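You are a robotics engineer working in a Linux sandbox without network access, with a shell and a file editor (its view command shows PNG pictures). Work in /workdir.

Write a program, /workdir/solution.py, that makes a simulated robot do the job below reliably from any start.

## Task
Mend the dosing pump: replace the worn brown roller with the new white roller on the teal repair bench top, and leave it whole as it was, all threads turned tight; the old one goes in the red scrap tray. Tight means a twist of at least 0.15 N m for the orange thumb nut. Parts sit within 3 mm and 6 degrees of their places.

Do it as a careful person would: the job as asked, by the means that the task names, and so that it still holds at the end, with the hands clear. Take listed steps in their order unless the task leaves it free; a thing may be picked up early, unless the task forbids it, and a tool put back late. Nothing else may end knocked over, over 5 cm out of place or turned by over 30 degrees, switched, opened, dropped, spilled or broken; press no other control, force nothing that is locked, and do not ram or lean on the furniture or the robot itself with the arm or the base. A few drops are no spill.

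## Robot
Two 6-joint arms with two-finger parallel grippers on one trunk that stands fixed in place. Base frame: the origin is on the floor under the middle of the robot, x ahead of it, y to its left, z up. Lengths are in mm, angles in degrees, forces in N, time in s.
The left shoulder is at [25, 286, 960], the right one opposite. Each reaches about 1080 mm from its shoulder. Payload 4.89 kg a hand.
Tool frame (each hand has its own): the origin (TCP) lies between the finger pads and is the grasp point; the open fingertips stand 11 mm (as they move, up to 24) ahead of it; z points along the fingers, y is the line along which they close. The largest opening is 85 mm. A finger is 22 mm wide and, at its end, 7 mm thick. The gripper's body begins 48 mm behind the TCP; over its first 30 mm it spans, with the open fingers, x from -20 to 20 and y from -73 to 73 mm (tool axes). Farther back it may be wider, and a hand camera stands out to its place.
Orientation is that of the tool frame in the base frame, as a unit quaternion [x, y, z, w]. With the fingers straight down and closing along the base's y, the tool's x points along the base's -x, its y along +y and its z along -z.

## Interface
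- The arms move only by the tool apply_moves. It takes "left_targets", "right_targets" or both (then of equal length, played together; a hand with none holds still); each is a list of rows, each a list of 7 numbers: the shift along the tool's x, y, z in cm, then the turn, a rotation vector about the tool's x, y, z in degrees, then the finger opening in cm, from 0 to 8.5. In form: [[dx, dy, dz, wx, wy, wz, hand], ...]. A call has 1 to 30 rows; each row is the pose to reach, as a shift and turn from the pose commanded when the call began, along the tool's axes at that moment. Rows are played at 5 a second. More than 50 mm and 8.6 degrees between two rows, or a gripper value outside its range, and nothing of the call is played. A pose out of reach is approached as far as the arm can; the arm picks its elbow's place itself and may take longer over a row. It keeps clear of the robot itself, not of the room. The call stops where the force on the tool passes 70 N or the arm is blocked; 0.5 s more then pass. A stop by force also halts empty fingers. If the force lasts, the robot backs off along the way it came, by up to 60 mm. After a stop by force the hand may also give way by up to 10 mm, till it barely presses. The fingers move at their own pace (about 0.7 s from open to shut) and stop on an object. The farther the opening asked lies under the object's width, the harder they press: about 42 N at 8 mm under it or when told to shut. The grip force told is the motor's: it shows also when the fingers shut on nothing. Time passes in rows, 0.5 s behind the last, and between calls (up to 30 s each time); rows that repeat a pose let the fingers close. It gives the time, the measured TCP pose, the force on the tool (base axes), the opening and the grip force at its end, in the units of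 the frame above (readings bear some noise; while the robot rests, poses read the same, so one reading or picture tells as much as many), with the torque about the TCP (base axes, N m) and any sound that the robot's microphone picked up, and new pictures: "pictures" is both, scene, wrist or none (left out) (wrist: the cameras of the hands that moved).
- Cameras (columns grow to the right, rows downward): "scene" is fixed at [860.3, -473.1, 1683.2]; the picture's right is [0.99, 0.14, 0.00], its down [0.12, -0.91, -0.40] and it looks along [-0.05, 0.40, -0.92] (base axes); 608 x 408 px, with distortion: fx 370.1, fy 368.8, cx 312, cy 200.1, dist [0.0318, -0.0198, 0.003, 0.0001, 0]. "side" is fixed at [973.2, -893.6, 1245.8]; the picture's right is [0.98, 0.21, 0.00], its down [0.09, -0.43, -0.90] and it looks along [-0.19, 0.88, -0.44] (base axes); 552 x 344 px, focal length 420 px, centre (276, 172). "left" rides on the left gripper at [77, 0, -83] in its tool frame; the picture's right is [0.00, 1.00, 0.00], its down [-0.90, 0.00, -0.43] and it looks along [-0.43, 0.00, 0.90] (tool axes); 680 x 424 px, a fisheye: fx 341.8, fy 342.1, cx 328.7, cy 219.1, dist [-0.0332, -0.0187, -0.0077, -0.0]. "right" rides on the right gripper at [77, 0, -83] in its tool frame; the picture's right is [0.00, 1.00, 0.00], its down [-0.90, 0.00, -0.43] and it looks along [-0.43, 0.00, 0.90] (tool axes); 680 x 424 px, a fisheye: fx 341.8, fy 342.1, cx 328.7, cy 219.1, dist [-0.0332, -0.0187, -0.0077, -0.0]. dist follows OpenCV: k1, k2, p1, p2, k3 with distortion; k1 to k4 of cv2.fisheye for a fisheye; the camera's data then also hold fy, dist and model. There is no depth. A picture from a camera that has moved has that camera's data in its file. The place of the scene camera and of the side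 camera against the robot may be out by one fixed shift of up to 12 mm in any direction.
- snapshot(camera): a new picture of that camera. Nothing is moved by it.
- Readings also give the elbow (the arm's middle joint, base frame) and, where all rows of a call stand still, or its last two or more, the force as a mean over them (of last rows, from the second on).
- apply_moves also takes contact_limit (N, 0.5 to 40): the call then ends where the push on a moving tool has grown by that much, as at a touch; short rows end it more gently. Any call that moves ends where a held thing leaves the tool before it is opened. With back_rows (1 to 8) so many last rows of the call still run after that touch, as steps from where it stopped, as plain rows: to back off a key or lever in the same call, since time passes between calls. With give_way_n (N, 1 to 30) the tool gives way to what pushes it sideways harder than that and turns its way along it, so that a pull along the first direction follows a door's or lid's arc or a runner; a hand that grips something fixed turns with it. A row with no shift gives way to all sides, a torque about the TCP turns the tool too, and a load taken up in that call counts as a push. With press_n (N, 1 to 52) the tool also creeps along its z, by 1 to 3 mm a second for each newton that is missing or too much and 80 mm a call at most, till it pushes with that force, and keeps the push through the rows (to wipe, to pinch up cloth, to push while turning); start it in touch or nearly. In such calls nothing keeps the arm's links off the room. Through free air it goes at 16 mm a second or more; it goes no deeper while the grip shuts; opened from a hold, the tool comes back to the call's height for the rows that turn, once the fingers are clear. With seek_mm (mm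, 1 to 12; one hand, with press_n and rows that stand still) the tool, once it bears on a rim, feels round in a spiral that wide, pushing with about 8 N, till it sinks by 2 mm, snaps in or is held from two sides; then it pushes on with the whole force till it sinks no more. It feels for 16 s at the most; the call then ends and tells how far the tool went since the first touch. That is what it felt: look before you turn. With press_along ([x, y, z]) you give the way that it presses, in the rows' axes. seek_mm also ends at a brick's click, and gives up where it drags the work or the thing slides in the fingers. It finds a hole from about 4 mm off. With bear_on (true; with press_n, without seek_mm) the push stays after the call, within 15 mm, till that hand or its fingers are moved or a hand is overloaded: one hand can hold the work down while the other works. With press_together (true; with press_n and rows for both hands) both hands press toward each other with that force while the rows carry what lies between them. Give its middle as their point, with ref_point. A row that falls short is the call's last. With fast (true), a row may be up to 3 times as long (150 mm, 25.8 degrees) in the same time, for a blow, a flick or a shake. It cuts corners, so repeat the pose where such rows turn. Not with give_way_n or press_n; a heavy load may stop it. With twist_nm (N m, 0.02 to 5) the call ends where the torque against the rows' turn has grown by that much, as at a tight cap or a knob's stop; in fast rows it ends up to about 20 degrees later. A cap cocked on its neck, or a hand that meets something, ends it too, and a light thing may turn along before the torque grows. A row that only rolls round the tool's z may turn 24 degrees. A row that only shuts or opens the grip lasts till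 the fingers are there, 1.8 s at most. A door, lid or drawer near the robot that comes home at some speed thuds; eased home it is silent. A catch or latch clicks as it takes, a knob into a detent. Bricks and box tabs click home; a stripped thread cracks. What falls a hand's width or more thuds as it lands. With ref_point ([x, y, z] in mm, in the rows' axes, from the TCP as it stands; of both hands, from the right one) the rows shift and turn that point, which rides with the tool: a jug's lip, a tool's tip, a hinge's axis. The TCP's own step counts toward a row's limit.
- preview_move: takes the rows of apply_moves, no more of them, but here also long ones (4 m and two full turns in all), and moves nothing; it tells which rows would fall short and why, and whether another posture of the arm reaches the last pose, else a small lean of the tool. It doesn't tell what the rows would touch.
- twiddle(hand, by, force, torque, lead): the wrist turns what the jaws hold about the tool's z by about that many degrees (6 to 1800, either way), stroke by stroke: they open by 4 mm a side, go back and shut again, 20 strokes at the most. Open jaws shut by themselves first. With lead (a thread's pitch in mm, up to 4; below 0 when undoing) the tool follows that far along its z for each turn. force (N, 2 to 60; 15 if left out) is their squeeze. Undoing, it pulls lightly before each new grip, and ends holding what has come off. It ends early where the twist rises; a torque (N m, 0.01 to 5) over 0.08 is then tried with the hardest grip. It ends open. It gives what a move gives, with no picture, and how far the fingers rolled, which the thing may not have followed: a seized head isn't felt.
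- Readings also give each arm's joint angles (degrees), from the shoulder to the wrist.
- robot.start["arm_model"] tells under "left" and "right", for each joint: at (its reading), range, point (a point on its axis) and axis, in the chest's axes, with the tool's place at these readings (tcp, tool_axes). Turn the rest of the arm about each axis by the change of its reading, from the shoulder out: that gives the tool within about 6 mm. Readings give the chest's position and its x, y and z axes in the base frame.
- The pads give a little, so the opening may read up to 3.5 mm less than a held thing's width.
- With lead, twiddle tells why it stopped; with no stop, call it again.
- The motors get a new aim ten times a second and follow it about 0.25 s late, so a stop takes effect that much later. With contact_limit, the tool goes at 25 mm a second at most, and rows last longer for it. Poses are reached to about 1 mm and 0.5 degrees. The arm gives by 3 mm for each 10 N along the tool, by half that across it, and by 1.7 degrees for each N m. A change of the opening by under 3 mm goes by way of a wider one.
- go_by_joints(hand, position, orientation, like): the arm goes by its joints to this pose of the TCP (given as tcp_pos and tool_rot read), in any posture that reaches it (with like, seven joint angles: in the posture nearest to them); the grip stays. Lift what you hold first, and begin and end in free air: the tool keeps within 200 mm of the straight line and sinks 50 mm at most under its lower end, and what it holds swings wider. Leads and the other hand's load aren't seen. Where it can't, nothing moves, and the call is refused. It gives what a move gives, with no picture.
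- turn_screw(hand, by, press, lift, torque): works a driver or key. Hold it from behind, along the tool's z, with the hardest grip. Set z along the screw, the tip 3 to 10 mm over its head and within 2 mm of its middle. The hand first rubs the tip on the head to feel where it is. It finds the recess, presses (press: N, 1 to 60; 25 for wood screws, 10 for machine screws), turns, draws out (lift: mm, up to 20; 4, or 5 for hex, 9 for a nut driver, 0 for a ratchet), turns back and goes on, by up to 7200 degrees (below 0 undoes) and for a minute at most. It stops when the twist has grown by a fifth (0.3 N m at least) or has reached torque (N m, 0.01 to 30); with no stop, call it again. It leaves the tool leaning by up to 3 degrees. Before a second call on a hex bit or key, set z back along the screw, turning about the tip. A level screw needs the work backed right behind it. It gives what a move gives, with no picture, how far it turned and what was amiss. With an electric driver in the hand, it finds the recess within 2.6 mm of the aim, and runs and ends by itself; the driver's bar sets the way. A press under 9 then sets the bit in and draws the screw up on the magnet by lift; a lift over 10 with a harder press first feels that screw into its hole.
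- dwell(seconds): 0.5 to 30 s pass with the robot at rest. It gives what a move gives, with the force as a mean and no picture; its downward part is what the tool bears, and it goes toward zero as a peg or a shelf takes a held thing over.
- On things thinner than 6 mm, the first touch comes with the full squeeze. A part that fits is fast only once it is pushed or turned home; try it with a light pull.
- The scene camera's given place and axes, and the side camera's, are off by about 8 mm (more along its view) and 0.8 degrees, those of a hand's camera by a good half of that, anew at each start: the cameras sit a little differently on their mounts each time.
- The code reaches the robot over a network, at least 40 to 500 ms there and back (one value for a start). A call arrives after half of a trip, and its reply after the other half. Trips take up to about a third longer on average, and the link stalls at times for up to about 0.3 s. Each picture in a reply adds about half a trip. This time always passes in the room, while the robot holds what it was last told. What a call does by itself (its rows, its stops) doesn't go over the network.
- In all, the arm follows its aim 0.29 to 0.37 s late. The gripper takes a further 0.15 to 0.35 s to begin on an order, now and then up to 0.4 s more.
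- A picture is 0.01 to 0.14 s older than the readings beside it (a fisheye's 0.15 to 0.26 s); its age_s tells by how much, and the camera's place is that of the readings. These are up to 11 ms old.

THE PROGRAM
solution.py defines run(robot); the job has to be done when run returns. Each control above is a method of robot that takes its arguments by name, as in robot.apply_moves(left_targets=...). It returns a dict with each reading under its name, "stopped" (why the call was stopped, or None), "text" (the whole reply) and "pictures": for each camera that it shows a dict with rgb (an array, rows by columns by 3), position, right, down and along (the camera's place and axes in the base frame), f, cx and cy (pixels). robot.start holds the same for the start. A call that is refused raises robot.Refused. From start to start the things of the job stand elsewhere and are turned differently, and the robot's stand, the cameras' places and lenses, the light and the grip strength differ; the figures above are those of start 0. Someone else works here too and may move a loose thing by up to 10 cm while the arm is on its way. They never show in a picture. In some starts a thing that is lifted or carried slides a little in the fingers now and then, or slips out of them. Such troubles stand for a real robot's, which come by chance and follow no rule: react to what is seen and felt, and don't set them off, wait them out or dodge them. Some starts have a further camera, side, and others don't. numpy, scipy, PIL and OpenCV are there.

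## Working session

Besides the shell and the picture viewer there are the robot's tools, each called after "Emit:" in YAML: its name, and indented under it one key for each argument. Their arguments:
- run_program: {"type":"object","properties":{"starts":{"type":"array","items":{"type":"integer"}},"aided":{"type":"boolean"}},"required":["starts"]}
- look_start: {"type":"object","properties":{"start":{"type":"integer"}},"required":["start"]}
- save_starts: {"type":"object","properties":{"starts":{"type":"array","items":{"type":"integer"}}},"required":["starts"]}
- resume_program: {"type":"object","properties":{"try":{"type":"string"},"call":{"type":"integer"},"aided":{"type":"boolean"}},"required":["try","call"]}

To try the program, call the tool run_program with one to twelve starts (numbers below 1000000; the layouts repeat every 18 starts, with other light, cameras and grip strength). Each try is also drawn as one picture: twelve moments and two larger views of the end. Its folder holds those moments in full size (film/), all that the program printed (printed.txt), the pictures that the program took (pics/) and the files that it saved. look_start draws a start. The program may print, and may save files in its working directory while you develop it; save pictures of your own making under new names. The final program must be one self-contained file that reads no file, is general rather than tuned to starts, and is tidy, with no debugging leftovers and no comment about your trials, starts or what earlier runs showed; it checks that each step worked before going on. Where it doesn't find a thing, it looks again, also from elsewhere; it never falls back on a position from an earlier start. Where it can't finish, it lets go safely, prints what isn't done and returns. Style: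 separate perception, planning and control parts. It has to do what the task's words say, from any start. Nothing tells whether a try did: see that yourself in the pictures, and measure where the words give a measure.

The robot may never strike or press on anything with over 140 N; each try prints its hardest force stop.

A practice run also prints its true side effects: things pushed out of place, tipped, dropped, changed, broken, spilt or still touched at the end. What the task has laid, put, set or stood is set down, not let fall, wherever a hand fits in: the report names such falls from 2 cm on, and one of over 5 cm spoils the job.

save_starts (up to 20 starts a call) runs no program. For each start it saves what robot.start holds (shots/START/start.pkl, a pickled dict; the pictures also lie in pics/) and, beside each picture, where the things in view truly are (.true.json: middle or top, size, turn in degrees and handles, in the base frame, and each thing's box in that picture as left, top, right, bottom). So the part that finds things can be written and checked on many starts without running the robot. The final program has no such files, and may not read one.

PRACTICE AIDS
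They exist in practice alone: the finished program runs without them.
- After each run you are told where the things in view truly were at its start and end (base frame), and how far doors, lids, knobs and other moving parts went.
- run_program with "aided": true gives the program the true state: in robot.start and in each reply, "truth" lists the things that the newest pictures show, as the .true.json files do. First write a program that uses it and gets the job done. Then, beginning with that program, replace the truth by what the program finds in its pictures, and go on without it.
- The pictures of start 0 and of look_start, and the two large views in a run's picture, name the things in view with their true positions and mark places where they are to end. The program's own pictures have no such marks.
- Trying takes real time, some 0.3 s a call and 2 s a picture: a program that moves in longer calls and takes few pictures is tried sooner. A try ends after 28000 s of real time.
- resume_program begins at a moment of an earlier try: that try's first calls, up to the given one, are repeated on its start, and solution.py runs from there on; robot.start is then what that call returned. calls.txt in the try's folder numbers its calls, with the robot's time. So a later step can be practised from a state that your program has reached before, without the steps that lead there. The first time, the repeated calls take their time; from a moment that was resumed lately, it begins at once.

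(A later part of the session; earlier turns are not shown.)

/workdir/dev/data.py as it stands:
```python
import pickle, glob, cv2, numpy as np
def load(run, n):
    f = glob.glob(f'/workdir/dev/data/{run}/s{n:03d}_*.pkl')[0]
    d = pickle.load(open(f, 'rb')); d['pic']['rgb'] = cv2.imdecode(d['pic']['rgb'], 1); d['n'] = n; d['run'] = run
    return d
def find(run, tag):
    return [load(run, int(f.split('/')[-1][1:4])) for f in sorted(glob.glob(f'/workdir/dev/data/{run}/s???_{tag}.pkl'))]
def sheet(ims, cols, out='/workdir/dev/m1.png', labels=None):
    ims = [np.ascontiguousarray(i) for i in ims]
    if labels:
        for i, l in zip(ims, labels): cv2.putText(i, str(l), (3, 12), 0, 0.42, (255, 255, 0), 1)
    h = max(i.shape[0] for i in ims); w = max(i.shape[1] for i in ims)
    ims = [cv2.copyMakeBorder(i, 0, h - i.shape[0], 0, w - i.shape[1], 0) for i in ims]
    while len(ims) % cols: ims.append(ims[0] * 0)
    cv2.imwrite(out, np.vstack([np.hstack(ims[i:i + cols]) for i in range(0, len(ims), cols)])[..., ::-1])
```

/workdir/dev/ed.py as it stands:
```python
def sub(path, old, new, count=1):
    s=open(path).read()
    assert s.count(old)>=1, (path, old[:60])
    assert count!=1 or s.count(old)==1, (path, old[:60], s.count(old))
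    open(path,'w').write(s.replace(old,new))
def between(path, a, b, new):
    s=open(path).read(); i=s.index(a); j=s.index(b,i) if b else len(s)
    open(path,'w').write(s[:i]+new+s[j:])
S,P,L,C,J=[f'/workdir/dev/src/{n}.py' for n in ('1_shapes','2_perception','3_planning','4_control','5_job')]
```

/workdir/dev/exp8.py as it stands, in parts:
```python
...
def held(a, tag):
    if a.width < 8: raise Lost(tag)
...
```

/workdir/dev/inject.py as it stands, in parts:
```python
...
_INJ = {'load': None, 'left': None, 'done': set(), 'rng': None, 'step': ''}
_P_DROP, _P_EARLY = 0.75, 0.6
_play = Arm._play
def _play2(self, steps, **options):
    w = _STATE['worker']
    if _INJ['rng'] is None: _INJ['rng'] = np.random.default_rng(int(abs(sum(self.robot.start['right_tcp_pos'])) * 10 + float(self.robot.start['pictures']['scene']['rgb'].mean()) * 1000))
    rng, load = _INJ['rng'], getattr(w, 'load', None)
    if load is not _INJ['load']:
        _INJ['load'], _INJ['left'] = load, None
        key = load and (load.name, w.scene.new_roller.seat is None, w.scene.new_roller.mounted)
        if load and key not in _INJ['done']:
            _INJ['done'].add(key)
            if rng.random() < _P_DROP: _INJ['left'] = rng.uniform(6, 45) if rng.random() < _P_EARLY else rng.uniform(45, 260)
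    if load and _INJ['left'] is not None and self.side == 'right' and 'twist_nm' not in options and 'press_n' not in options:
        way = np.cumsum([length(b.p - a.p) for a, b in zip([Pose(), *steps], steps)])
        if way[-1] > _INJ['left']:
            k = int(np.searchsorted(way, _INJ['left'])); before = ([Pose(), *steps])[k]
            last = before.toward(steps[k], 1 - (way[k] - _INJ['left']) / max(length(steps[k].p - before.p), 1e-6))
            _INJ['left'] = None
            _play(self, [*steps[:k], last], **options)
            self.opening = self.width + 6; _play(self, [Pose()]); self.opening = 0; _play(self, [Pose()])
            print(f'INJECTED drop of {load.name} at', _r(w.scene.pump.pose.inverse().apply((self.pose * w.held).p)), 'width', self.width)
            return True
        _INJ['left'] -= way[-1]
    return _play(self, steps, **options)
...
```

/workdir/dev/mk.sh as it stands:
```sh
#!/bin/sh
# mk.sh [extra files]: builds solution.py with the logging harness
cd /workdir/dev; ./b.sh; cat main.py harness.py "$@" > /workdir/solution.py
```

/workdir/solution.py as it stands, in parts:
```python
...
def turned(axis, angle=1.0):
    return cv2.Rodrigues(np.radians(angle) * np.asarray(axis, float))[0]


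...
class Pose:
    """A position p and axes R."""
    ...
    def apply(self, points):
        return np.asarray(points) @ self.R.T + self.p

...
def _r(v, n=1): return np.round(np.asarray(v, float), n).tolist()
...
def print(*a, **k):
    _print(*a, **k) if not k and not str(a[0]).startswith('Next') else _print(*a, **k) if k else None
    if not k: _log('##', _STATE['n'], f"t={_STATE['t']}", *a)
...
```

```bash
cd /workdir/dev; grep -n -B22 -A16 'worn roller err \[-0.2, -0.1, 8.1' ../runs/011_start24/log.txt | cut -c1-210; sed -n '/^579 /,/^590 /p' ../runs/011_start25/log.txt | cut -c1-200; cat ../runs/011_start24/printed.txt | head -30; ls ../runs/011_start24 | grep -v pkl
```

```text
313-179 t=398.4 dwell  {'seconds': 0.5} -> [871.7, -165.7, 839.7] J7 120.7 w 35.6 F [-0.5, -0.5, -0.6] T [0.02, 0.0, 0.01] 
314-180 snapshot right
315-  > track_pump 
316-  < track_pump True cpu 0.1
317-      ~ worn roller err [-0.6, -0.2, -0.3] yaw -0.0 tilt 0.0/0 | pump [885.8, -150.8, 739.6] -45.0 bias [-0.27, 0.01, -0.8]
318-181 t=400.4 apply (4, [0.73, 0.05, 1.74, 0.0, 0.0, 0.0, 3.55]) {'contact_limit': 6} -> [873.6, -165.4, 821.1] J7 120.7 w 35.6 F [0.3, -0.5, -0.6] T [0.02, 0.0, 0.02] 
319-182 t=401.8 apply (3, [0.18, -0.12, 0.61, 0.0, 0.0, 0.0, 3.55]) {'contact_limit': 6} -> [871.6, -166.0, 815.3] J7 120.7 w 35.6 F [-0.4, -1.0, 0.1] T [-0.06, -0.06, -0.01] 
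320-183 t=403.0 apply (2, [0.18, 0.06, 0.31, 0.0, 0.0, 0.0, 3.55]) {'contact_limit': 6} -> [872.1, -165.8, 810.7] J7 120.7 w 35.6 F [0.1, -0.1, -0.4] T [0.0, 0.0, -0.01] 
321-184 t=404.6 apply (1, [0.0, 0.0, 0.0, 0.0, 0.0, 0.0, 0.0])  -> [872.4, -164.9, 810.2] J7 120.7 w 20.0 F [0.6, -0.1, 1.2] T [0.04, 0.01, -0.02] 
322-  > lift 37
323-185 t=406.0 apply (3, [-0.28, -0.0, -0.7, 0.0, 0.0, 0.0, 0.0]) {'contact_limit': 8} -> [871.5, -165.1, 818.5] J7 120.8 w 19.7 F [3.9, -0.9, -1.6] T [-0.01, -0.08, 0.0] 
324-186 t=407.2 apply (1, [0.0, 0.0, 0.0, 0.0, 0.0, 0.0, 2.57])  -> [870.7, -165.1, 818.7] J7 120.8 w 25.3 F [0.1, -0.9, 0.7] T [0.01, 0.02, -0.02] 
325-187 t=408.6 apply (1, [0.0, 0.0, 0.0, 0.0, 0.0, 0.0, 0.0])  -> [871.4, -165.3, 818.8] J7 120.8 w 19.6 F [2.4, -0.5, 0.2] T [-0.02, -0.05, 0.02] 
326-## 187 t=408.6 INJECTED drop of worn roller at [-0.3, -19.8, 41.6] width 19.6
327-188 t=411.0 apply (8, [-1.01, 0.09, -2.66, 0.0, 0.0, 0.0, 0.0]) {'contact_limit': 12} -> [872.7, -164.8, 845.7] J7 120.8 w 19.6 F [-1.8, -2.1, -1.2] T [-0.11, 0.11, -0.02] 
328-189 t=417.7 apply (26, [-5.2, 19.75, 5.23, -42.61, 0.24, -104.85, 0.0])  -> [1046.8, -282.3, 818.6] J7 -8.0 w 19.6 F [0.3, -0.1, -0.5] T [0.0, 0.0, 0.0] 
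329-190 t=418.9 dwell  {'seconds': 0.5} -> [1046.7, -282.2, 818.7] J7 -8.0 w 19.6 F [0.2, -0.6, -0.3] T [0.0, -0.02, 0.02] 
330-191 snapshot right
331-  > find_tray 
332-    match red 0.88
333-  < find_tray True cpu 0.3
334-  > lower [1045.6, -281.7, 780.4]
335:      ~ HELD worn roller err [-0.2, -0.1, 8.1] yaw -0.0 tilt 0.5/1 | pump [885.8, -150.8, 739.6] -45.0 bias [-0.23, 0.04, -0.83]
336-192 t=422.3 apply (9, [1.32, 0.02, 2.97, 0.0, 0.0, 0.0, 0.0]) {'contact_limit': 3} -> [1045.6, -281.3, 789.9] J7 -8.0 w 19.6 F [0.1, -0.4, 0.2] T [0.02, -0.01, 0.02] STOP stopped in row 9 (right hand): the 
337-  > release
338-193 t=423.7 apply (1, [0.0, 0.0, 0.0, 0.0, 0.0, 0.0, 2.95])  -> [1045.6, -281.2, 789.9] J7 -8.0 w 29.4 F [0.3, 0.3, 0.9] T [0.02, 0.03, -0.04] 
339-194 t=425.1 apply (3, [-1.14, 0.02, -2.77, 0.0, 0.0, 0.0, 2.95])  -> [1043.8, -281.4, 820.5] J7 -8.0 w 29.4 F [0.2, 0.1, 0.2] T [0.02, 0.02, 0.02] 
340-195 t=426.2 dwell  {'seconds': 0.5} -> [1043.9, -281.4, 820.4] J7 -8.0 w 29.4 F [0.2, 0.4, -0.4] T [0.01, 0.01, -0.02] 
341-196 snapshot right
342-  > find_tray 
343-    match red 0.9
344-  < find_tray True cpu 0.2
345-## 196 t=426.2 Next: fit the white roller.
346-  > grasp white roller 
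347-  < grasp ([780.2, -89.1, 773.6], [-0.0, 0.0, -1.0], 35.5) cpu 0.1
348-  > take white roller [780.2, -89.1, 773.6] 35.5
349-      ~ worn roller err [0.7, -0.2, 8.3] yaw -0.0 tilt 0.5/0 | pump [885.8, -150.8, 739.6] -45.0 bias [-0.26, 0.05, -0.79]
350-197 t=432.6 apply (19, [22.35, 22.75, -7.07, -18.57, 17.04, -95.57, 3.55])  -> [784.5, -89.0, 801.6] J7 -90.4 w 35.5 F [-0.2, 0.3, 0.0] T [-0.01, -0.01, 0.01] 
351-198 t=433.7 apply (1, [-0.1, 0.4, -0.07, 0.39, 0.13, 0.21, 3.55])  -> [780.1, -89.8, 802.7] J7 -89.6 w 35.5 F [0.3, 0.3, -0.1] T [0.01, 0.0, 0.01] 
579 t=1115.7 apply (4, [-0.0, -0.04, 1.92, 0.0, 0.0, 0.0, 4.2]) {'contact_limit': 6} -> [771.5, -94.5, 776.9] J7 -0.1 w 41.9 F [0.5, 0.0, 0.3] T [-0.01, 0.04, -0.02] 
580 t=1116.8 apply (2, [0.02, -0.04, 0.57, 0.0, 0.0, 0.0, 4.2]) {'contact_limit': 6} -> [771.4, -94.3, 770.5] J7 -0.1 w 41.9 F [-0.1, -0.4, -0.2] T [-0.01, 0.02, 0.0] 
581 t=1118.0 apply (2, [0.02, -0.06, 0.23, 0.0, 0.0, 0.0, 4.2]) {'contact_limit': 6} -> [771.7, -96.3, 768.4] J7 -0.3 w 41.9 F [-0.7, 0.5, 0.5] T [0.01, 0.01, -0.02] 
582 t=1120.2 apply (1, [0.0, 0.0, 0.0, 0.0, 0.0, 0.0, 0.0])  -> [771.8, -96.3, 768.3] J7 -0.2 w 24.9 F [-0.3, -0.1, 0.6] T [0.01, -0.03, 0.0] 
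583 t=1121.3 dwell  {'seconds': 0.5} -> [771.8, -96.3, 768.3] J7 -0.2 w 24.9 F [-0.5, 0.4, -0.1] T [-0.01, 0.01, 0.01] 
584 snapshot right
  > confirm left thumb nut 
    match orange 0.72
  < confirm True cpu 0.1
  > lift 17
      ~ HELD left thumb nut err [-2.4, -1.5, -0.4] yaw -0.0 tilt 0.0/180 | pump [886.1, -150.9, 740.1] -44.93 bias [0.15, -0.15, -0.63]
585 t=1123.4 apply (5, [0.0, 0.01, -1.7, 0.0, 0.0, 0.0, 0.0]) {'contact_limit': 8} -> [771.5, -96.0, 785.6] J7 -0.2 w 24.9 F [-0.6, 0.2, -0.8] T [0.01, -0.01, 0.05] 
  > insert left thumb nut
586 t=1124.5 dwell  {'seconds': 0.5} -> [771.4, -96.0, 785.4] J7 -0.2 w 24.9 F [0.6, 0.7, -0.3] T [-0.02, 0.04, 0.0] 
587 snapshot right
  > has_slid 
    match orange 0.82
    in_hand [-2.2, 0.1, 3.3] [-0.0, 1.1, 0.1]
  < has_slid False cpu 0.1
      ~ HELD left thumb nut err [-2.8, -1.2, -0.3] yaw -0.0 tilt 0.0/180 | pump [886.1, -150.9, 740.1] -44.93 bias [0.13, -0.15, -0.68]
588 t=1127.6 apply (25, [-6.82, -3.33, -8.12, 0.23, 0.66, -156.14, 0.0])  -> [789.5, -99.7, 838.5] J7 -39.2 w 0.0 F [-0.3, -0.3, 0.8] T [-0.03, 0.0, 0.01] STOP stopped in row 9 (right hand): the held 
## 588 t=1127.6 Trying again: the left thumb nut slipped out of the fingers.
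## 588 t=1127.6 Not done: "fit the left thumb nut" and the steps after it, because the left thumb nut gave too much trouble.
589 t=1129.2 apply (1, [0.0, 0.0, 0.0, 0.0, 0.0, 0.0, 1.0])  -> [789.3, -99.8, 838.5] J7 -38.8 w 10.1 F [0.7, -0.2, -0.1] T [0.0, -0.02, -0.03] 
590 t=1130.4 apply (2, [-0.01, -0.0, -4.0, 0.0, 0.0, 0.0, 1.0])  -> [788.8, -99.8, 878.6] J7 -38.8 w 10.1 F [-0.7, -0.7, 0.7] T [0.01, -0.01, 0.02] 
cal [-2.75, 1.68, 8.31, 0.46, 0.35, -0.4] [885.68, -150.71, 739.58] -44.9 0.28
INJECTED drop of left thumb nut at [-67.2, -4.6, 101.1] width 0.0
Trying again: the left thumb nut slipped out of the fingers.
INJECTED drop of rotor disc at [0.0, 1.1, 69.0] width 0.3
Trying again: the rotor disc slipped out of the fingers.
INJECTED drop of worn roller at [-0.3, -19.8, 41.6] width 19.6
INJECTED drop of rotor disc at [-114.1, -129.3, 29.9] width 0.1
Trying again: the rotor disc slipped out of the fingers.
Trying again: the left thumb nut was not where it had been.
The pump is mended.
calls 423 pics 63 sim 874.5 wall 1638 cpu 87
calls.txt
film
film.png
log.txt
pics
printed.txt
solution.py
```

```bash
cd /workdir/dev; python - <<'E'
from ed import *
sub('inject.py',"_P_DROP, _P_EARLY = 0.75, 0.6","_P_DROP, _P_EARLY, _P_SLIDE = 0.95, 0.5, 0.35")
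sub('inject.py',"""        if way[-1] > _INJ['left']:
""","""        if way[-1] > _INJ['left'] and rng.random() < _P_SLIDE:
            _INJ['left'] = None
            t = np.array([rng.normal(0, 1.5), 0, -rng.uniform(1, 4), 0, rng.normal(0, 4), 0])
            c = w.held.apply(np.mean(load.shape.band) * Z)
            w.held = Pose(c + t[:3], turned(t[3:])) * Pose(-c) * w.held
            print(f'INJECTED slide of {load.name}', _r(t))
            return _play(self, steps, **options)
        if way[-1] > _INJ['left']:
""")
E
./mk.sh inject.py; python -c "import ast;ast.parse(open('/workdir/solution.py').read())"
```

```text
(no output)
```

Emit:
run_program:
  starts: [26,27,28,29]
  aided: true

```text
start 26: the program ran to its end; ended at 918 s after 457 calls; force stops 0; side effects: none; picture: runs/012_start26/film.png
truly, at the start (base frame, mm): white roller middle [738.0, -116.0, 753.0], turned -123.0 degrees; blue rotor disc middle [886.0, -151.0, 809.0], turned -45.0 degrees; clear pump cover middle [886.0, -151.0, 810.0], turned -45.0 degrees; orange thumb nut middle [846.0, -111.0, 822.0], turned -45.0 degrees; orange thumb nut middle [926.0, -190.0, 822.0], turned -45.0 degrees; worn brown roller middle [873.0, -164.0, 786.0], turned -45.0 degrees; scrap top [1056.0, -278.0, 744.0], turned -45.0 degrees
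truly, at the end (base frame, mm): white roller middle [872.0, -165.0, 786.0], turned -140.0 degrees; blue rotor disc middle [886.0, -151.0, 809.0], turned -165.0 degrees; clear pump cover middle [885.0, -151.0, 810.0], turned 135.0 degrees; orange thumb nut middle [846.0, -111.0, 822.0], turned 97.0 degrees; orange thumb nut middle [925.0, -191.0, 822.0], turned 100.0 degrees; worn brown roller middle [1054.0, -289.0, 757.0], turned 69.0 degrees; scrap top [1056.0, -278.0, 744.0], turned -45.0 degrees; dosing pump middle [902.0, -134.0, 783.0], turned -45.0 degrees
cal [-4.58, -1.03, 2.08, 0.01, -0.02, 0.0] [885.75, -150.96, 739.36] -44.89 0.27
INJECTED slide of left thumb nut [2.0, 0.0, -2.9, 0.0, -2.6, 0.0]
INJECTED drop of right thumb nut at [55.0, -0.1, 97.8] width 0.3
Trying again: the right thumb nut slipped out of the fingers.
INJECTED drop of cover at [0.2, 0.1, 96.4] width 0.1
Trying again: the cover slipped out of the fingers.
INJECTED drop of rotor disc at [-90.0, -96.2, 49.3] width 0.3
Trying again: the rotor disc slipped out of the fingers.
INJECTED slide of worn roller [-1.1, 0.0, -1.6, 0.0, 0.6, 0.0]
INJECTED slide of white roller [-1.0, 0.0, -3.2, 0.0, -1.4, 0.0]
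INJECTED slide of rotor disc [-0.7, 0.0, -1.0, 0.0, 2.3, 0.0]
Trying again: the rotor disc did not sit well in the fingers.
INJECTED slide of cover [0.5, 0.0, -3.6, 0.0, -1.2, 0.0]
INJECTED slide of right thumb nut [0.0, 0.0, -1.4, 0.0, -1.8, 0.0]
Trying again: the right thumb nut slipped out of the fingers.
The pump is mended.
calls 457 pics 63 sim 917.5 wall 2240 cpu 69

start 27: the program ran to its end; ended at 726 s after 365 calls; force stops 0; side effects: none; picture: runs/012_start27/film.png
truly, at the start (base frame, mm): white roller middle [874.0, 19.0, 753.0], turned 30.0 degrees; white roller middle [881.0, -132.0, 786.0], turned -45.0 degrees; blue rotor disc middle [886.0, -151.0, 809.0], turned -45.0 degrees; clear pump cover middle [886.0, -151.0, 810.0], turned -45.0 degrees; orange thumb nut middle [846.0, -111.0, 822.0], turned -45.0 degrees; orange thumb nut middle [926.0, -190.0, 822.0], turned -45.0 degrees; worn brown roller middle [873.0, -164.0, 786.0], turned -45.0 degrees; scrap top [1056.0, -278.0, 744.0], turned -45.0 degrees
truly, at the end (base frame, mm): white roller middle [872.0, -164.0, 786.0], turned 69.0 degrees; white roller middle [881.0, -133.0, 786.0], turned -45.0 degrees; blue rotor disc middle [886.0, -151.0, 809.0], turned -45.0 degrees; clear pump cover middle [886.0, -151.0, 810.0], turned 135.0 degrees; orange thumb nut middle [846.0, -111.0, 822.0], turned 75.0 degrees; orange thumb nut middle [978.0, -244.0, 752.0], turned -8.0 degrees; worn brown roller middle [1051.0, -290.0, 757.0], turned -82.0 degrees; scrap top [1056.0, -278.0, 744.0], turned -45.0 degrees; dosing pump middle [902.0, -134.0, 783.0], turned -45.0 degrees
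cal [2.0, 3.29, 0.79, -0.27, 0.27, -0.13] [885.98, -151.49, 739.38] -45.01 0.33
INJECTED drop of left thumb nut at [-57.1, -0.8, 100.5] width 0.0
Trying again: the left thumb nut slipped out of the fingers.
INJECTED drop of right thumb nut at [61.7, -9.9, 102.0] width 0.0
Trying again: the right thumb nut slipped out of the fingers.
INJECTED slide of cover [0.1, 0.0, -3.7, 0.0, -5.4, 0.0]
INJECTED slide of rotor disc [0.4, 0.0, -2.5, 0.0, -6.7, 0.0]
INJECTED slide of worn roller [-1.3, 0.0, -3.7, 0.0, -2.0, 0.0]
INJECTED drop of white roller at [1.4, -18.4, 79.6] width 0.0
Trying again: the white roller slipped out of the fingers.
INJECTED slide of rotor disc [-2.6, 0.0, -3.7, 0.0, -2.0, 0.0]
INJECTED drop of cover at [9.4, -139.7, 15.3] width 0.0
Trying again: the cover slipped out of the fingers.
INJECTED drop of left thumb nut at [-119.6, -41.5, 29.0] width 0.0
Trying again: the left thumb nut slipped out of the fingers.
Not done: "fit the right thumb nut" and the steps after it, because there is no way to grip the right thumb nut.
calls 365 pics 56 sim 726.1 wall 1723 cpu 62

start 28: the program ran to its end; ended at 547 s after 232 calls; force stops 0; side effects: none; picture: runs/012_start28/film.png
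truly, at the start (base frame, mm): white roller middle [723.0, -8.0, 753.0], turned 94.0 degrees; white roller middle [904.0, -156.0, 786.0], turned -45.0 degrees; blue rotor disc middle [886.0, -151.0, 809.0], turned -45.0 degrees; clear pump cover middle [886.0, -151.0, 810.0], turned -45.0 degrees; orange thumb nut middle [846.0, -111.0, 822.0], turned -45.0 degrees; orange thumb nut middle [926.0, -190.0, 822.0], turned -45.0 degrees; worn brown roller middle [873.0, -164.0, 786.0], turned -45.0 degrees; scrap top [1056.0, -278.0, 744.0], turned -45.0 degrees
truly, at the end (base frame, mm): white roller middle [723.0, -8.0, 753.0], turned 94.0 degrees; white roller middle [904.0, -156.0, 786.0], turned -45.0 degrees; white roller middle [881.0, -132.0, 786.0], turned -45.0 degrees; blue rotor disc middle [701.0, -144.0, 750.0], turned -44.0 degrees; clear pump cover middle [796.0, -226.0, 744.0], turned -53.0 degrees; orange thumb nut middle [773.0, -95.0, 747.0], turned -21.0 degrees; orange thumb nut middle [889.0, -310.0, 747.0], turned 17.0 degrees; worn brown roller middle [890.0, -178.0, 786.0], turned -27.0 degrees; scrap top [1056.0, -278.0, 744.0], turned -45.0 degrees; dosing pump middle [903.0, -134.0, 783.0], turned -45.0 degrees
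cal [2.21, -1.15, -0.56, -0.06, 0.18, 0.1] [885.82, -150.58, 739.7] -45.05 0.29
INJECTED slide of right thumb nut [1.1, 0.0, -3.3, 0.0, 1.7, 0.0]
INJECTED drop of cover at [2.1, -18.4, 106.6] width 0.0
Trying again: the cover slipped out of the fingers.
INJECTED slide of rotor disc [-1.9, 0.0, -1.3, 0.0, 5.8, 0.0]
INJECTED drop of worn roller at [18.7, -15.2, 82.6] width 0.3
Trying again: the worn roller slipped out of the fingers.
Not done: "put the worn roller in the scrap tray" and the steps after it, because there is no way to grip the worn roller.
calls 232 pics 43 sim 547.2 wall 1238 cpu 59

start 29: the program ran to its end; ended at 954 s after 453 calls; force stops 0; side effects: none; picture: runs/012_start29/film.png
truly, at the start (base frame, mm): white roller middle [771.0, 64.0, 753.0], turned -110.0 degrees; white roller middle [904.0, -156.0, 786.0], turned -45.0 degrees; blue rotor disc middle [886.0, -151.0, 809.0], turned -45.0 degrees; clear pump cover middle [886.0, -151.0, 810.0], turned -45.0 degrees; orange thumb nut middle [846.0, -111.0, 822.0], turned -45.0 degrees; orange thumb nut middle [926.0, -190.0, 822.0], turned -45.0 degrees; worn brown roller middle [873.0, -164.0, 786.0], turned -45.0 degrees; scrap top [1056.0, -278.0, 744.0], turned -45.0 degrees
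truly, at the end (base frame, mm): white roller middle [873.0, -164.0, 786.0], turned -158.0 degrees; white roller middle [904.0, -156.0, 786.0], turned -45.0 degrees; white roller middle [881.0, -132.0, 786.0], turned -45.0 degrees; blue rotor disc middle [886.0, -151.0, 809.0], turned -46.0 degrees; clear pump cover middle [886.0, -151.0, 810.0], turned 135.0 degrees; orange thumb nut middle [809.0, -102.0, 747.0], turned 49.0 degrees; orange thumb nut middle [889.0, -310.0, 747.0], turned 18.0 degrees; worn brown roller middle [1046.0, -282.0, 757.0], turned 72.0 degrees; scrap top [1056.0, -278.0, 744.0], turned -45.0 degrees; dosing pump middle [903.0, -134.0, 783.0], turned -45.0 degrees
cal [2.41, 1.87, -4.93, -0.03, -0.58, 0.3] [886.31, -150.8, 739.47] -45.11 0.26
INJECTED drop of left thumb nut at [-89.5, -20.8, 88.7] width 0.0
Trying again: the left thumb nut slipped out of the fingers.
INJECTED slide of right thumb nut [1.6, 0.0, -2.3, 0.0, 3.7, 0.0]
INJECTED drop of cover at [10.7, -139.6, 1.5] width 56.0
INJECTED drop of rotor disc at [-2.8, -3.2, 86.3] width 0.1
Trying again: the rotor disc slipped out of the fingers.
INJECTED drop of worn roller at [0.1, -18.8, 61.7] width 0.0
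Trying again: the worn roller slipped out of the fingers.
INJECTED drop of white roller at [-70.7, 7.5, 98.7] width 0.0
Trying again: the white roller slipped out of the fingers.
INJECTED drop of rotor disc at [-31.9, -34.9, 96.6] width 0.2
Trying again: the rotor disc slipped out of the fingers.
INJECTED drop of cover at [10.1, -138.7, 37.3] width 0.0
Trying again: the cover slipped out of the fingers.
Trying again: the left thumb nut was not where it had been.
Trying again: the left thumb nut was not where it had been.
Trying again: the left thumb nut was not where it had been.
Trying again: the left thumb nut was not where it had been.
Trying again: the left thumb nut was not where it had been.
Trying again: the left thumb nut was not where it had been.
Trying again: the left thumb nut was not where it had been.
Trying again: the left thumb nut was not where it had been.
Trying again: the left thumb nut was not where it had been.
Trying again: the left thumb nut was not where it had been.
Trying again: the left thumb nut was not where it had been.
Trying again: the left thumb nut was not where it had been.
Not done: "fit the left thumb nut" and the steps after it, because the left thumb nut gave too much trouble.
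calls 453 pics 96 sim 953.5 wall 1842 cpu 164
```

```bash
cd /workdir/dev; for r in 26 27 28 29; do mkdir -p data/r12_$r; cp ../runs/012_start$r/*.pkl ../runs/012_start$r/log.txt data/r12_$r/; done; grep -A30 'INJECTED drop of right' ../runs/012_start27/log.txt | grep -v 'apply\|dwell' | cut -c1-200; tail -22 ../runs/012_start27/log.txt | cut -c1-160; echo; grep -A40 'INJECTED drop of worn' ../runs/012_start28/log.txt | grep -v 'apply\|dwell' | cut -c1-200; echo;  tail -32 ../runs/012_start29/log.txt | cut -c1-170
```

```text
## 137 t=312.5 INJECTED drop of right thumb nut at [61.7, -9.9, 102.0] width 0.0
## 137 t=312.5 Trying again: the right thumb nut slipped out of the fingers.
  > search right thumb nut
140 snapshot right
      ~  | pump [885.8, -151.5, 739.4] -45.01 bias [0.01, -0.52, -0.88]
143 snapshot right
  > recognise right thumb nut 
    match orange 1.0
    match orange 1.0
  < recognise ([975.8, -252.1, 752.4], [0.16, 0.99, 0.0]) cpu 2.3
      ~  | pump [885.8, -151.5, 739.4] -45.01 bias [0.04, -0.54, -0.9]
146 snapshot right
      ~  | pump [885.8, -151.5, 739.4] -45.01 bias [-0.01, -0.49, -0.91]
149 snapshot right
  > recognise right thumb nut 
    match orange 1.0
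    match orange 0.99
  < recognise ([975.8, -252.2, 752.3], [0.15, 0.99, -0.0]) cpu 2.3
## 149 t=338.8 Next: take off the cover.
  > grasp cover 
  < grasp ([885.8, -151.5, 826.3], [0.0, -0.0, -1.0], 72) cpu 0.2
  > take cover [885.8, -151.5, 826.3] 72
      ~ right thumb nut err [-1.1, -0.8, 0.3] yaw -0.0 tilt 90.0/90 | pump [885.8, -151.5, 739.4] -45.01 bias [-0.03, -0.5, -0.87]
356 t=709.1 apply (15, [0.0, 0.0, 0.09, 0.0, 0.0, -23.9, 0.0]) {'twist_nm': 0.12} -> [845.9, -111.6, 842.1] J7 -12.0 w 25.0 F [0.0, -0.4, 1.4] T [-0.2, -0.11, -
  > pull_tight left thumb nut
357 t=710.5 apply (3, [0.0, 0.0, 0.0, 0.0, 0.0, 6.0, 0.0])  -> [845.9, -111.5, 842.1] J7 -6.7 w 25.0 F [-0.1, -0.8, 0.0] T [0.0, -0.01, 0.18] 
358 t=711.8 apply (3, [0.0, 0.0, 0.0, 0.0, 0.0, 6.0, 0.0])  -> [845.9, -111.5, 842.1] J7 -1.1 w 25.0 F [0.6, 0.2, 0.4] T [-0.16, -0.07, 0.27] 
359 t=713.2 apply (3, [0.0, 0.0, 0.0, 0.0, 0.0, 6.0, 0.0])  -> [845.9, -111.5, 842.1] J7 4.7 w 25.0 F [0.7, 0.4, 0.4] T [-0.2, -0.01, 0.3] 
360 t=714.5 apply (3, [0.0, 0.0, 0.0, 0.0, 0.0, 6.0, 0.0])  -> [845.9, -111.5, 842.0] J7 10.9 w 25.0 F [0.1, -0.4, 0.9] T [0.1, 0.06, 0.37] 
  < pull_tight True cpu 0.0
361 t=715.9 apply (1, [0.0, 0.0, 0.0, 0.0, 0.0, 0.0, 3.6])  -> [845.9, -111.5, 842.1] J7 11.5 w 36.0 F [0.9, -0.4, -0.2] T [-0.01, 0.02, -0.01] 
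362 t=717.2 apply (3, [-0.01, -0.0, -3.0, 0.0, 0.0, 0.0, 3.6])  -> [845.8, -111.4, 871.5] J7 11.5 w 36.0 F [0.7, -0.4, -1.0] T [0.01, 0.04, 0.01] 
## 362 t=717.2 Next: fit the right thumb nut.
  > grasp right thumb nut 
  < grasp None cpu 0.4
  > grasp right thumb nut 
  < grasp None cpu 0.4
  > grasp right thumb nut 
  < grasp None cpu 0.3
  > grasp right thumb nut 
  < grasp None cpu 0.3
## 362 t=717.2 Not done: "fit the right thumb nut" and the steps after it, because there is no way to grip the right thumb nut.
363 t=720.0 apply (1, [0.0, 0.0, 0.0, 0.0, 0.0, 0.0, 4.6])  -> [845.8, -111.3, 872.0] J7 11.5 w 45.9 F [0.0, 0.7, -0.5] T [0.01, 0.02, -0.03] 
364 t=721.1 apply (2, [-0.02, -0.0, -4.0, 0.0, 0.0, 0.0, 4.6])  -> [845.6, -111.5, 912.1] J7 11.5 w 45.9 F [0.1, 0.7, 0.3] T [0.04, 0.02, -0.01] 
365 t=726.1 apply (16, [20.91, -7.87, -12.91, 0.01, 0.23, 3.36, 8.5])  -> [638.3, -194.3, 1039.9] J7 11.4 w 84.8 F [-0.1, 0.5, 0.6] T [-0.01, 0.01, -0.02] 

## 223 t=520.4 INJECTED drop of worn roller at [18.7, -15.2, 82.6] width 0.3
## 223 t=520.4 Trying again: the worn roller slipped out of the fingers.
  > search worn roller
226 snapshot right
      ~  | pump [886.0, -150.5, 739.7] -45.2 bias [-0.22, 0.3, -0.99]
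229 snapshot right
  > recognise worn roller 
    match brown 0.78
    match brown 0.72
  < recognise ([899.9, -172.5, 790.6], [-0.72, -0.69, 0.09]) cpu 1.1
  > grasp worn roller 
  < grasp None cpu 0.4
  > grasp worn roller 
  < grasp None cpu 0.5
  > grasp worn roller 
  < grasp None cpu 0.3
  > grasp worn roller 
  < grasp None cpu 0.5
  > grasp worn roller 
  < grasp None cpu 0.5
## 229 t=535.9 Not done: "put the worn roller in the scrap tray" and the steps after it, because there is no way to grip the worn roller.
      ~ worn roller err [0.5, -3.5, 5.8] yaw 0.0 tilt 84.7/17 | pump [886.0, -150.5, 739.7] -45.2 bias [-0.16, 0.31, -1.01]

## 441 t=920.1 Trying again: the left thumb nut was not where it had been.
  > search left thumb nut
      ~  | pump [886.3, -151.0, 739.5] -45.09 bias [0.35, 0.17, -0.79]
442 t=925.3 apply (16, [0.88, -0.02, -5.4, 0.47, 0.19, 89.91, 8.5])  -> [808.8, -102.9, 849.9] J7 -31.4 w 85.3 F [0.8, 0.2, 0.3] T [0.0, 0.01, 0.0] 
443 t=926.3 dwell  {'seconds': 0.5} -> [808.8, -102.7, 849.8] J7 -31.5 w 85.3 F [1.1, 0.3, 0.8] T [-0.02, 0.03, 0.0] 
444 snapshot right
      ~  | pump [886.3, -151.0, 739.5] -45.09 bias [0.33, 0.15, -0.77]
445 t=930.2 apply (13, [0.01, 0.05, 2.76, -0.24, 0.06, 75.11, 8.5])  -> [808.0, -102.7, 821.5] J7 43.7 w 85.3 F [-0.4, 0.3, 0.0] T [0.03, 0.01, 0.0] 
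446 t=931.3 dwell  {'seconds': 0.5} -> [808.0, -102.7, 821.6] J7 43.6 w 85.3 F [-0.9, 0.0, -1.0] T [-0.03, -0.01, -0.01] 
447 snapshot right
  > recognise left thumb nut 
    match orange 1.0
    match orange 1.0
  < recognise ([808.5, -102.7, 739.5], [0.0, -0.0, 1.0]) cpu 4.2
  > grasp left thumb nut 
  < grasp None cpu 2.7
  > grasp left thumb nut 
  < grasp ([802.2, -96.3, 766.8], [-0.0, 0.0, -1.0], 42) cpu 0.1
  > take left thumb nut [802.2, -96.3, 766.8] 42
      ~ left thumb nut err [-0.5, -0.7, -0.0] yaw 0.0 tilt 0.0/0 | pump [886.3, -151.0, 739.5] -45.09 bias [0.32, 0.05, -0.75]
448 t=945.2 apply (27, [0.85, 0.23, 2.6, -0.09, 0.22, -165.04, 4.2])  -> [802.1, -95.7, 795.8] J7 -120.6 w 42.5 F [-0.9, -0.2, 0.0] T [0.0, 0.0, -0.03] 
449 t=946.3 dwell  {'seconds': 0.5} -> [802.0, -95.8, 795.8] J7 -120.6 w 42.5 F [1.0, -0.4, 0.3] T [0.0, 0.01, 0.02] 
450 snapshot right
  > confirm left thumb nut 
    match orange 0.04
  < confirm False cpu 0.1
## 450 t=946.3 Trying again: the left thumb nut was not where it had been.
## 450 t=946.3 Not done: "fit the left thumb nut" and the steps after it, because the left thumb nut gave too much trouble.
      ~  | pump [886.3, -151.0, 739.5] -45.09 bias [0.28, 0.09, -0.81]
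451 t=947.9 apply (1, [0.0, 0.0, 0.0, 0.0, 0.0, 0.0, 5.25])  -> [802.0, -95.8, 795.8] J7 -121.1 w 52.5 F [0.1, -0.2, 0.5] T [0.01, 0.06, -0.01] 
452 t=949.0 apply (2, [-0.01, 0.0, -4.0, 0.0, 0.0, 0.0, 5.25])  -> [802.1, -95.8, 835.8] J7 -121.1 w 52.5 F [0.3, 0.7, 0.2] T [0.01, 0.01, -0.02] 
453 t=953.5 apply (14, [-6.98, 17.66, -20.48, -0.1, 0.05, 2.84, 8.5])  -> [627.4, -171.2, 1040.2] J7 -121.1 w 85.3 F [-0.1, 0.3, -0.2] T [0.0, -0.01, 0.0] 
```

```bash
cd /workdir/dev; python - <<'E'
from data import *
ims=[];lab=[]
for run,n in (('r12_27',146),('r12_27',149),('r12_28',226),('r12_28',229),('r12_29',447),('r12_29',450)):
    r=load(run,n); ims.append(r['pic']['rgb'][::-1,::-1]); lab.append(f'{run} {n}')
sheet(ims,2,labels=lab)
E
```

```text
(no output)
```

View /workdir/dev/m1.png

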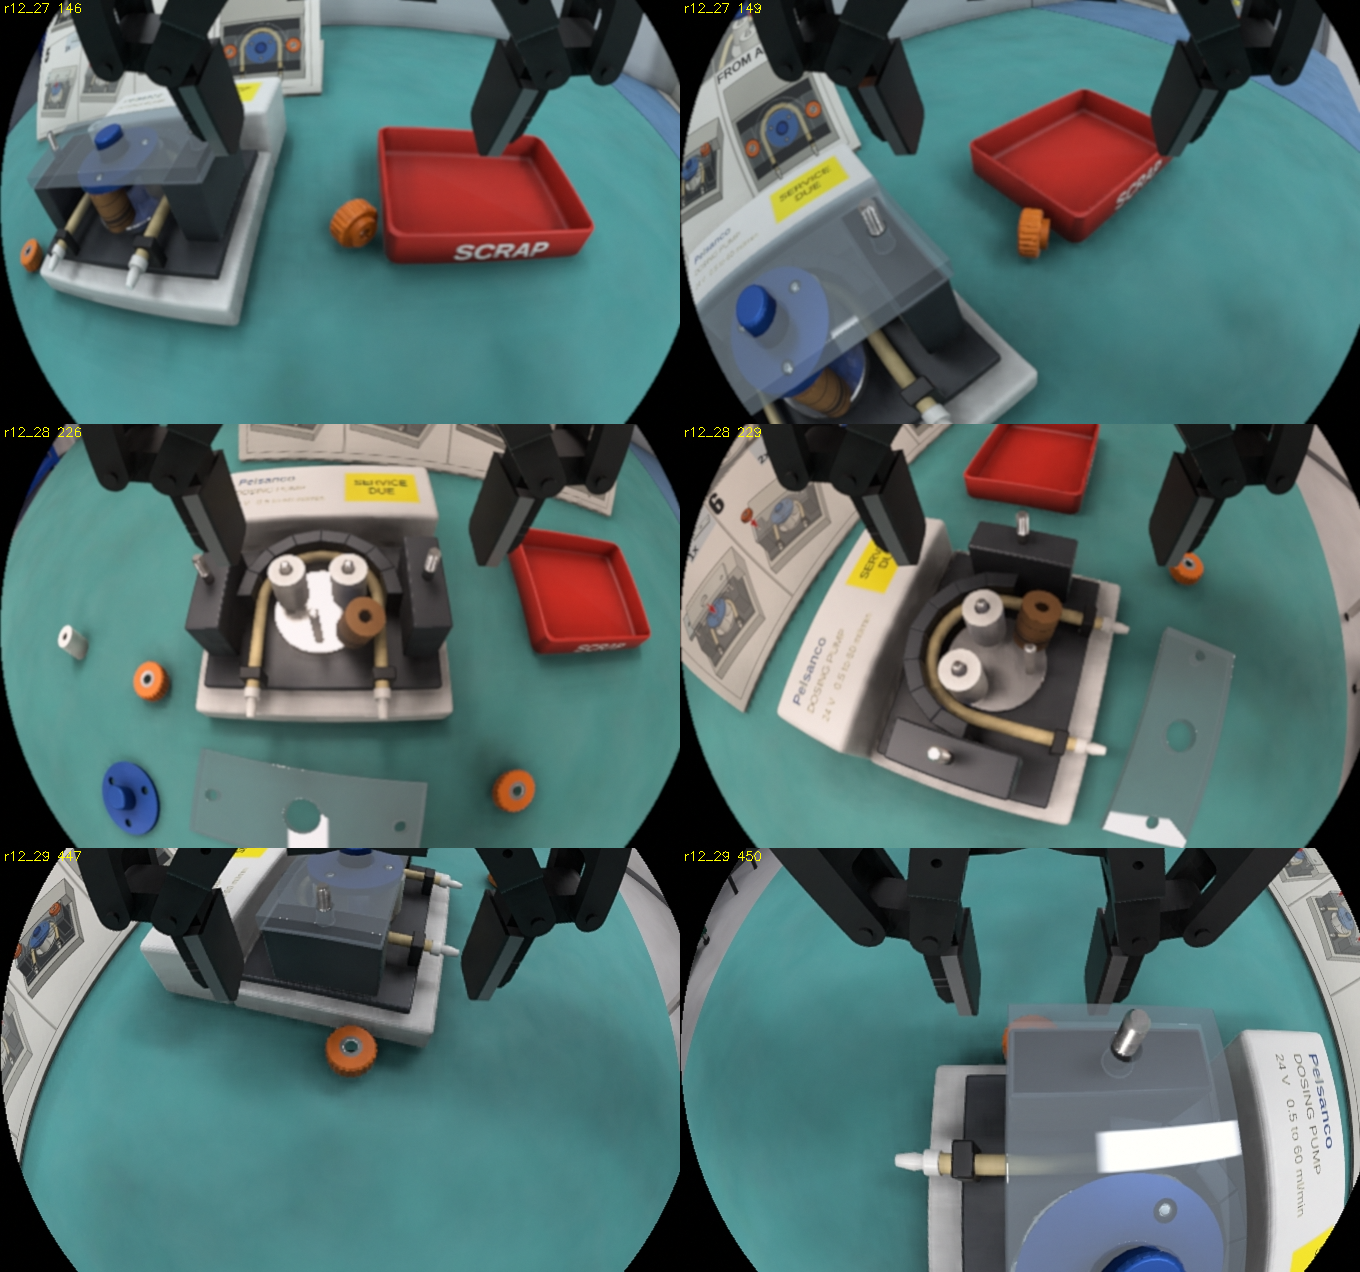

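```bash
cd /workdir/dev; grep -B9 -A12 'INJECTED slide of right' ../runs/012_start26/log.txt | cut -c1-230; grep -l 'left the tool\|the held' ../runs/*/log.txt; python summ.py ../runs/012_* | grep -v '##' | cut -c1-700; grep '< recognise' ../runs/012_*/log.txt | cut -c13-120
```

```text
      ~ HELD right thumb nut err [-0.6, -0.7, -1.1] yaw -0.0 tilt 0.0/1 | pump [885.3, -151.1, 739.4] -44.88 bias [-0.21, -0.22, -0.99]
387 t=776.0 apply (5, [0.0, 0.0, -1.7, 0.0, 0.0, 0.0, 0.0]) {'contact_limit': 8} -> [888.2, -311.4, 785.8] J7 -46.4 w 25.7 F [-0.3, -0.4, -0.5] T [-0.01, -0.01, 0.03] 
  > insert right thumb nut
388 t=777.1 dwell  {'seconds': 0.5} -> [888.1, -311.3, 785.6] J7 -46.4 w 25.7 F [-0.2, 0.2, 0.4] T [-0.04, -0.02, 0.02] 
389 snapshot right
  > has_slid 
    match orange 1.0
    in_hand [-0.0, -0.1, 0.1] [0.0, 0.0, -0.0]
  < has_slid False cpu 0.1
## 389 t=777.1 INJECTED slide of right thumb nut [0.0, 0.0, -1.4, 0.0, -1.8, 0.0]
      ~ HELD right thumb nut err [0.0, -0.3, 1.0] yaw -0.0 tilt 1.8/1 | pump [885.3, -151.1, 739.4] -44.88 bias [-0.17, -0.2, -0.98]
390 t=780.0 apply (19, [-11.12, 6.02, -8.03, 0.13, 0.32, -120.89, 0.0])  -> [897.1, -278.1, 809.3] J7 -76.3 w 0.0 F [0.9, -0.8, 0.2] T [-0.01, 0.0, 0.0] STOP stopped in row 8 (right hand): the held thing left the tool; the command
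## 390 t=780.0 Trying again: the right thumb nut slipped out of the fingers.
  > search right thumb nut
391 t=783.7 apply (7, [0.0, 0.01, -1.3, 0.24, -0.28, 31.8, 8.5])  -> [897.5, -278.1, 822.7] J7 -44.6 w 84.6 F [0.7, -0.5, -0.3] T [0.0, 0.0, 0.01] 
392 t=784.8 dwell  {'seconds': 0.5} -> [897.6, -278.1, 822.7] J7 -44.6 w 84.6 F [-0.2, 0.1, -0.3] T [-0.03, 0.0, 0.0] 
393 snapshot right
      ~  | pump [885.3, -151.1, 739.4] -44.88 bias [-0.2, -0.28, -0.94]
394 t=788.6 apply (13, [0.03, 0.04, -1.49, -0.03, -0.12, 75.05, 8.5])  -> [897.0, -276.7, 837.1] J7 30.7 w 84.6 F [-0.4, 0.6, 0.6] T [0.01, 0.0, -0.02] 
395 t=789.7 dwell  {'seconds': 0.5} -> [897.0, -276.7, 836.9] J7 30.6 w 84.6 F [0.4, 0.1, -0.6] T [-0.01, 0.03, 0.01] 
396 snapshot right
  > recognise right thumb nut 
../runs/011_start25/log.txt
../runs/012_start26/log.txt
../runs/012_start29/log.txt
== ../runs/012_start26
 held off: ['white roller [0.6, 0.7, 2.9] y-0.0 t1.4/0', 'white roller [-0.2, 0.2, 2.5] y0.0 t1.3/0', 'rotor disc [0.2, -0.8, 0.4] y0.7 t2.3/0', 'rotor disc [-0.4, -1.1, 0.1] y0.7 t2.3/0', 'cover [-0.3, 0.2, 2.9] y0.3 t1.2/0', 'cover [-0.1, 0.2, 2.9] y0.3 t1.2/0', 'right thumb nut [-0.1, -0.2, -2.4] y-0.0 t0.3/0']
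 seeks 2 insert [3.1, 0.1, 3.9, 0.5, -1.9] slid 0
 tight [['0.11', '0.21', '0.27', '0.39'], ['0.19', '0.19', '0.26', '0.38']]
 stroke F [3.  4.8 5.9] min match [0.88, 0.9, 0.95, 0.95, 0.95]
   390 t=780.0 apply (19, [-11.12, 6.02, -8.03, 0.13, 0.32, -12 ... ] STOP stopped in row 8 (right hand): the held thing left the tool; the commanded pose is now the measured one
== ../runs/012_start27
 held off: ['worn roller [0.5, -0.7, 3.4] y-0.0 t2.2/0', 'rotor disc [-0.8, -1.3, -0.6] y-0.0 t0.0/0', 'rotor disc [2.2, 0.9, 1.6] y0.9 t2.2/0', 'rotor disc [0.2, -0.6, -2.4] y0.1 t1.0/0']
 seeks 0 insert [-1.5, 0.6, 0.5] slid 2
 tight [['0.18', '0.27', '0.3', '0.37']]
 stroke F [1.6 4.3 5.2] min match [0.62, 0.65, 0.89, 0.9, 0.96]
== ../runs/012_start28
 held off: []
 seeks 0 insert [] slid 0
 tight []
 stroke F [1.  3.9 4.1] min match [0.72, 0.78, 0.88, 0.93, 0.95]
== ../runs/012_start29
 held off: []
 seeks 0 insert [-0.4, -0.9, 0.3] slid 1
 tight []
 stroke F [0.9 1.8 4.7] min match [0.01, 0.01, 0.01, 0.02, 0.04]
   317 t=614.2 apply (2, [0.01, 0.15, -1.12, -0.0, -0.0, -0.01, ... ] STOP stopped in row 2 (right hand): the held thing left the tool; the commanded pose is now the measured one
start26/log.txt:  < recognise ([737.9, -116.3, 739.4], [0.0, 0.0, 1.0]) cpu 1.3
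start26/log.txt:  < recognise ([925.3, -190.7, 819.3], [-0.0, -0.0, 1.0]) cpu 2.5
start26/log.txt:  < recognise ([748.9, -150.0, 739.4], [-0.0, -0.0, 1.0]) cpu 5.5
start26/log.txt:  < recognise ([717.2, -159.7, 739.4], [0.0, 0.0, 1.0]) cpu 3.5
start26/log.txt:  < recognise ([888.3, -309.3, 739.4], [-0.0, 0.0, 1.0]) cpu 2.7
start27/log.txt:  < recognise ([873.6, 18.0, 739.4], [0.0, 0.0, 1.0]) cpu 1.5
start27/log.txt:  < recognise ([846.5, -111.6, 819.3], [0.0, 0.0, 1.0]) cpu 2.5
start27/log.txt:  < recognise ([975.8, -252.1, 752.4], [0.16, 0.99, 0.0]) cpu 2.3
start27/log.txt:  < recognise ([975.8, -252.2, 752.3], [0.15, 0.99, -0.0]) cpu 2.3
start27/log.txt:  < recognise ([793.7, -257.0, 739.4], [0.0, 0.0, 1.0]) cpu 0.9
start27/log.txt:  < recognise ([772.3, -96.2, 739.4], [-0.0, -0.0, 1.0]) cpu 2.4
start28/log.txt:  < recognise ([722.5, -8.0, 739.7], [-0.0, -0.0, 1.0]) cpu 1.2
start28/log.txt:  < recognise None cpu 0.1
start28/log.txt:  < recognise None cpu 0.2
start28/log.txt:  < recognise None cpu 0.1
start28/log.txt:  < recognise None cpu 0.1
start28/log.txt:  < recognise None cpu 0.1
start28/log.txt:  < recognise None cpu 0.1
start28/log.txt:  < recognise None cpu 0.1
start28/log.txt:  < recognise ([795.1, -226.2, 739.7], [0.0, 0.0, 1.0]) cpu 1.3
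start28/log.txt:  < recognise ([795.1, -226.1, 739.7], [0.0, 0.0, 1.0]) cpu 1.1
start28/log.txt:  < recognise ([700.3, -144.3, 739.7], [-0.0, -0.0, 1.0]) cpu 8.1
start28/log.txt:  < recognise ([899.9, -172.5, 790.6], [-0.72, -0.69, 0.09]) cpu 1.1
start29/log.txt:  < recognise ([771.3, 63.8, 739.5], [0.0, 0.0, 1.0]) cpu 1.3
start29/log.txt:  < recognise ([808.7, -102.6, 739.5], [-0.0, -0.0, 1.0]) cpu 2.4
start29/log.txt:  < recognise ([882.0, -151.2, 803.0], [0.0, 0.0, 1.0]) cpu 3.5
start29/log.txt:  < recognise ([872.1, -164.0, 771.7], [0.0, -0.0, 1.0]) cpu 0.8
start29/log.txt:  < recognise ([801.5, -2.9, 749.3], [-0.55, 0.84, 0.0]) cpu 0.9
start29/log.txt:  < recognise ([801.2, -2.7, 749.3], [-0.56, 0.83, 0.0]) cpu 1.0
start29/log.txt:  < recognise ([832.4, -198.7, 753.1], [-0.38, -0.4, 0.83]) cpu 6.0
start29/log.txt:  < recognise ([832.5, -198.6, 753.0], [-0.38, -0.38, 0.85]) cpu 6.4
start29/log.txt:  < recognise ([797.0, -254.9, 739.5], [0.0, 0.0, 1.0]) cpu 0.8
start29/log.txt:  < recognise ([808.6, -102.6, 739.5], [0.0, -0.0, 1.0]) cpu 2.5
start29/log.txt:  < recognise ([808.7, -102.5, 739.5], [-0.0, -0.0, 1.0]) cpu 2.7
start29/log.txt:  < recognise ([808.7, -102.4, 739.5], [0.0, -0.0, 1.0]) cpu 2.6
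start29/log.txt:  < recognise ([808.6, -102.5, 739.5], [0.0, -0.0, 1.0]) cpu 2.6
start29/log.txt:  < recognise ([808.6, -102.4, 739.5], [0.0, -0.0, 1.0]) cpu 2.5
start29/log.txt:  < recognise ([808.7, -102.4, 739.5], [0.0, -0.0, 1.0]) cpu 3.3
start29/log.txt:  < recognise ([808.6, -102.4, 739.5], [0.0, -0.0, 1.0]) cpu 2.5
start29/log.txt:  < recognise ([808.6, -102.5, 739.5], [0.0, -0.0, 1.0]) cpu 2.8
start29/log.txt:  < recognise ([808.6, -102.3, 739.5], [0.0, -0.0, 1.0]) cpu 3.3
start29/log.txt:  < recognise ([808.7, -102.4, 739.5], [-0.0, -0.0, 1.0]) cpu 3.3
start29/log.txt:  < recognise ([808.5, -102.7, 739.5], [0.0, -0.0, 1.0]) cpu 4.2
```

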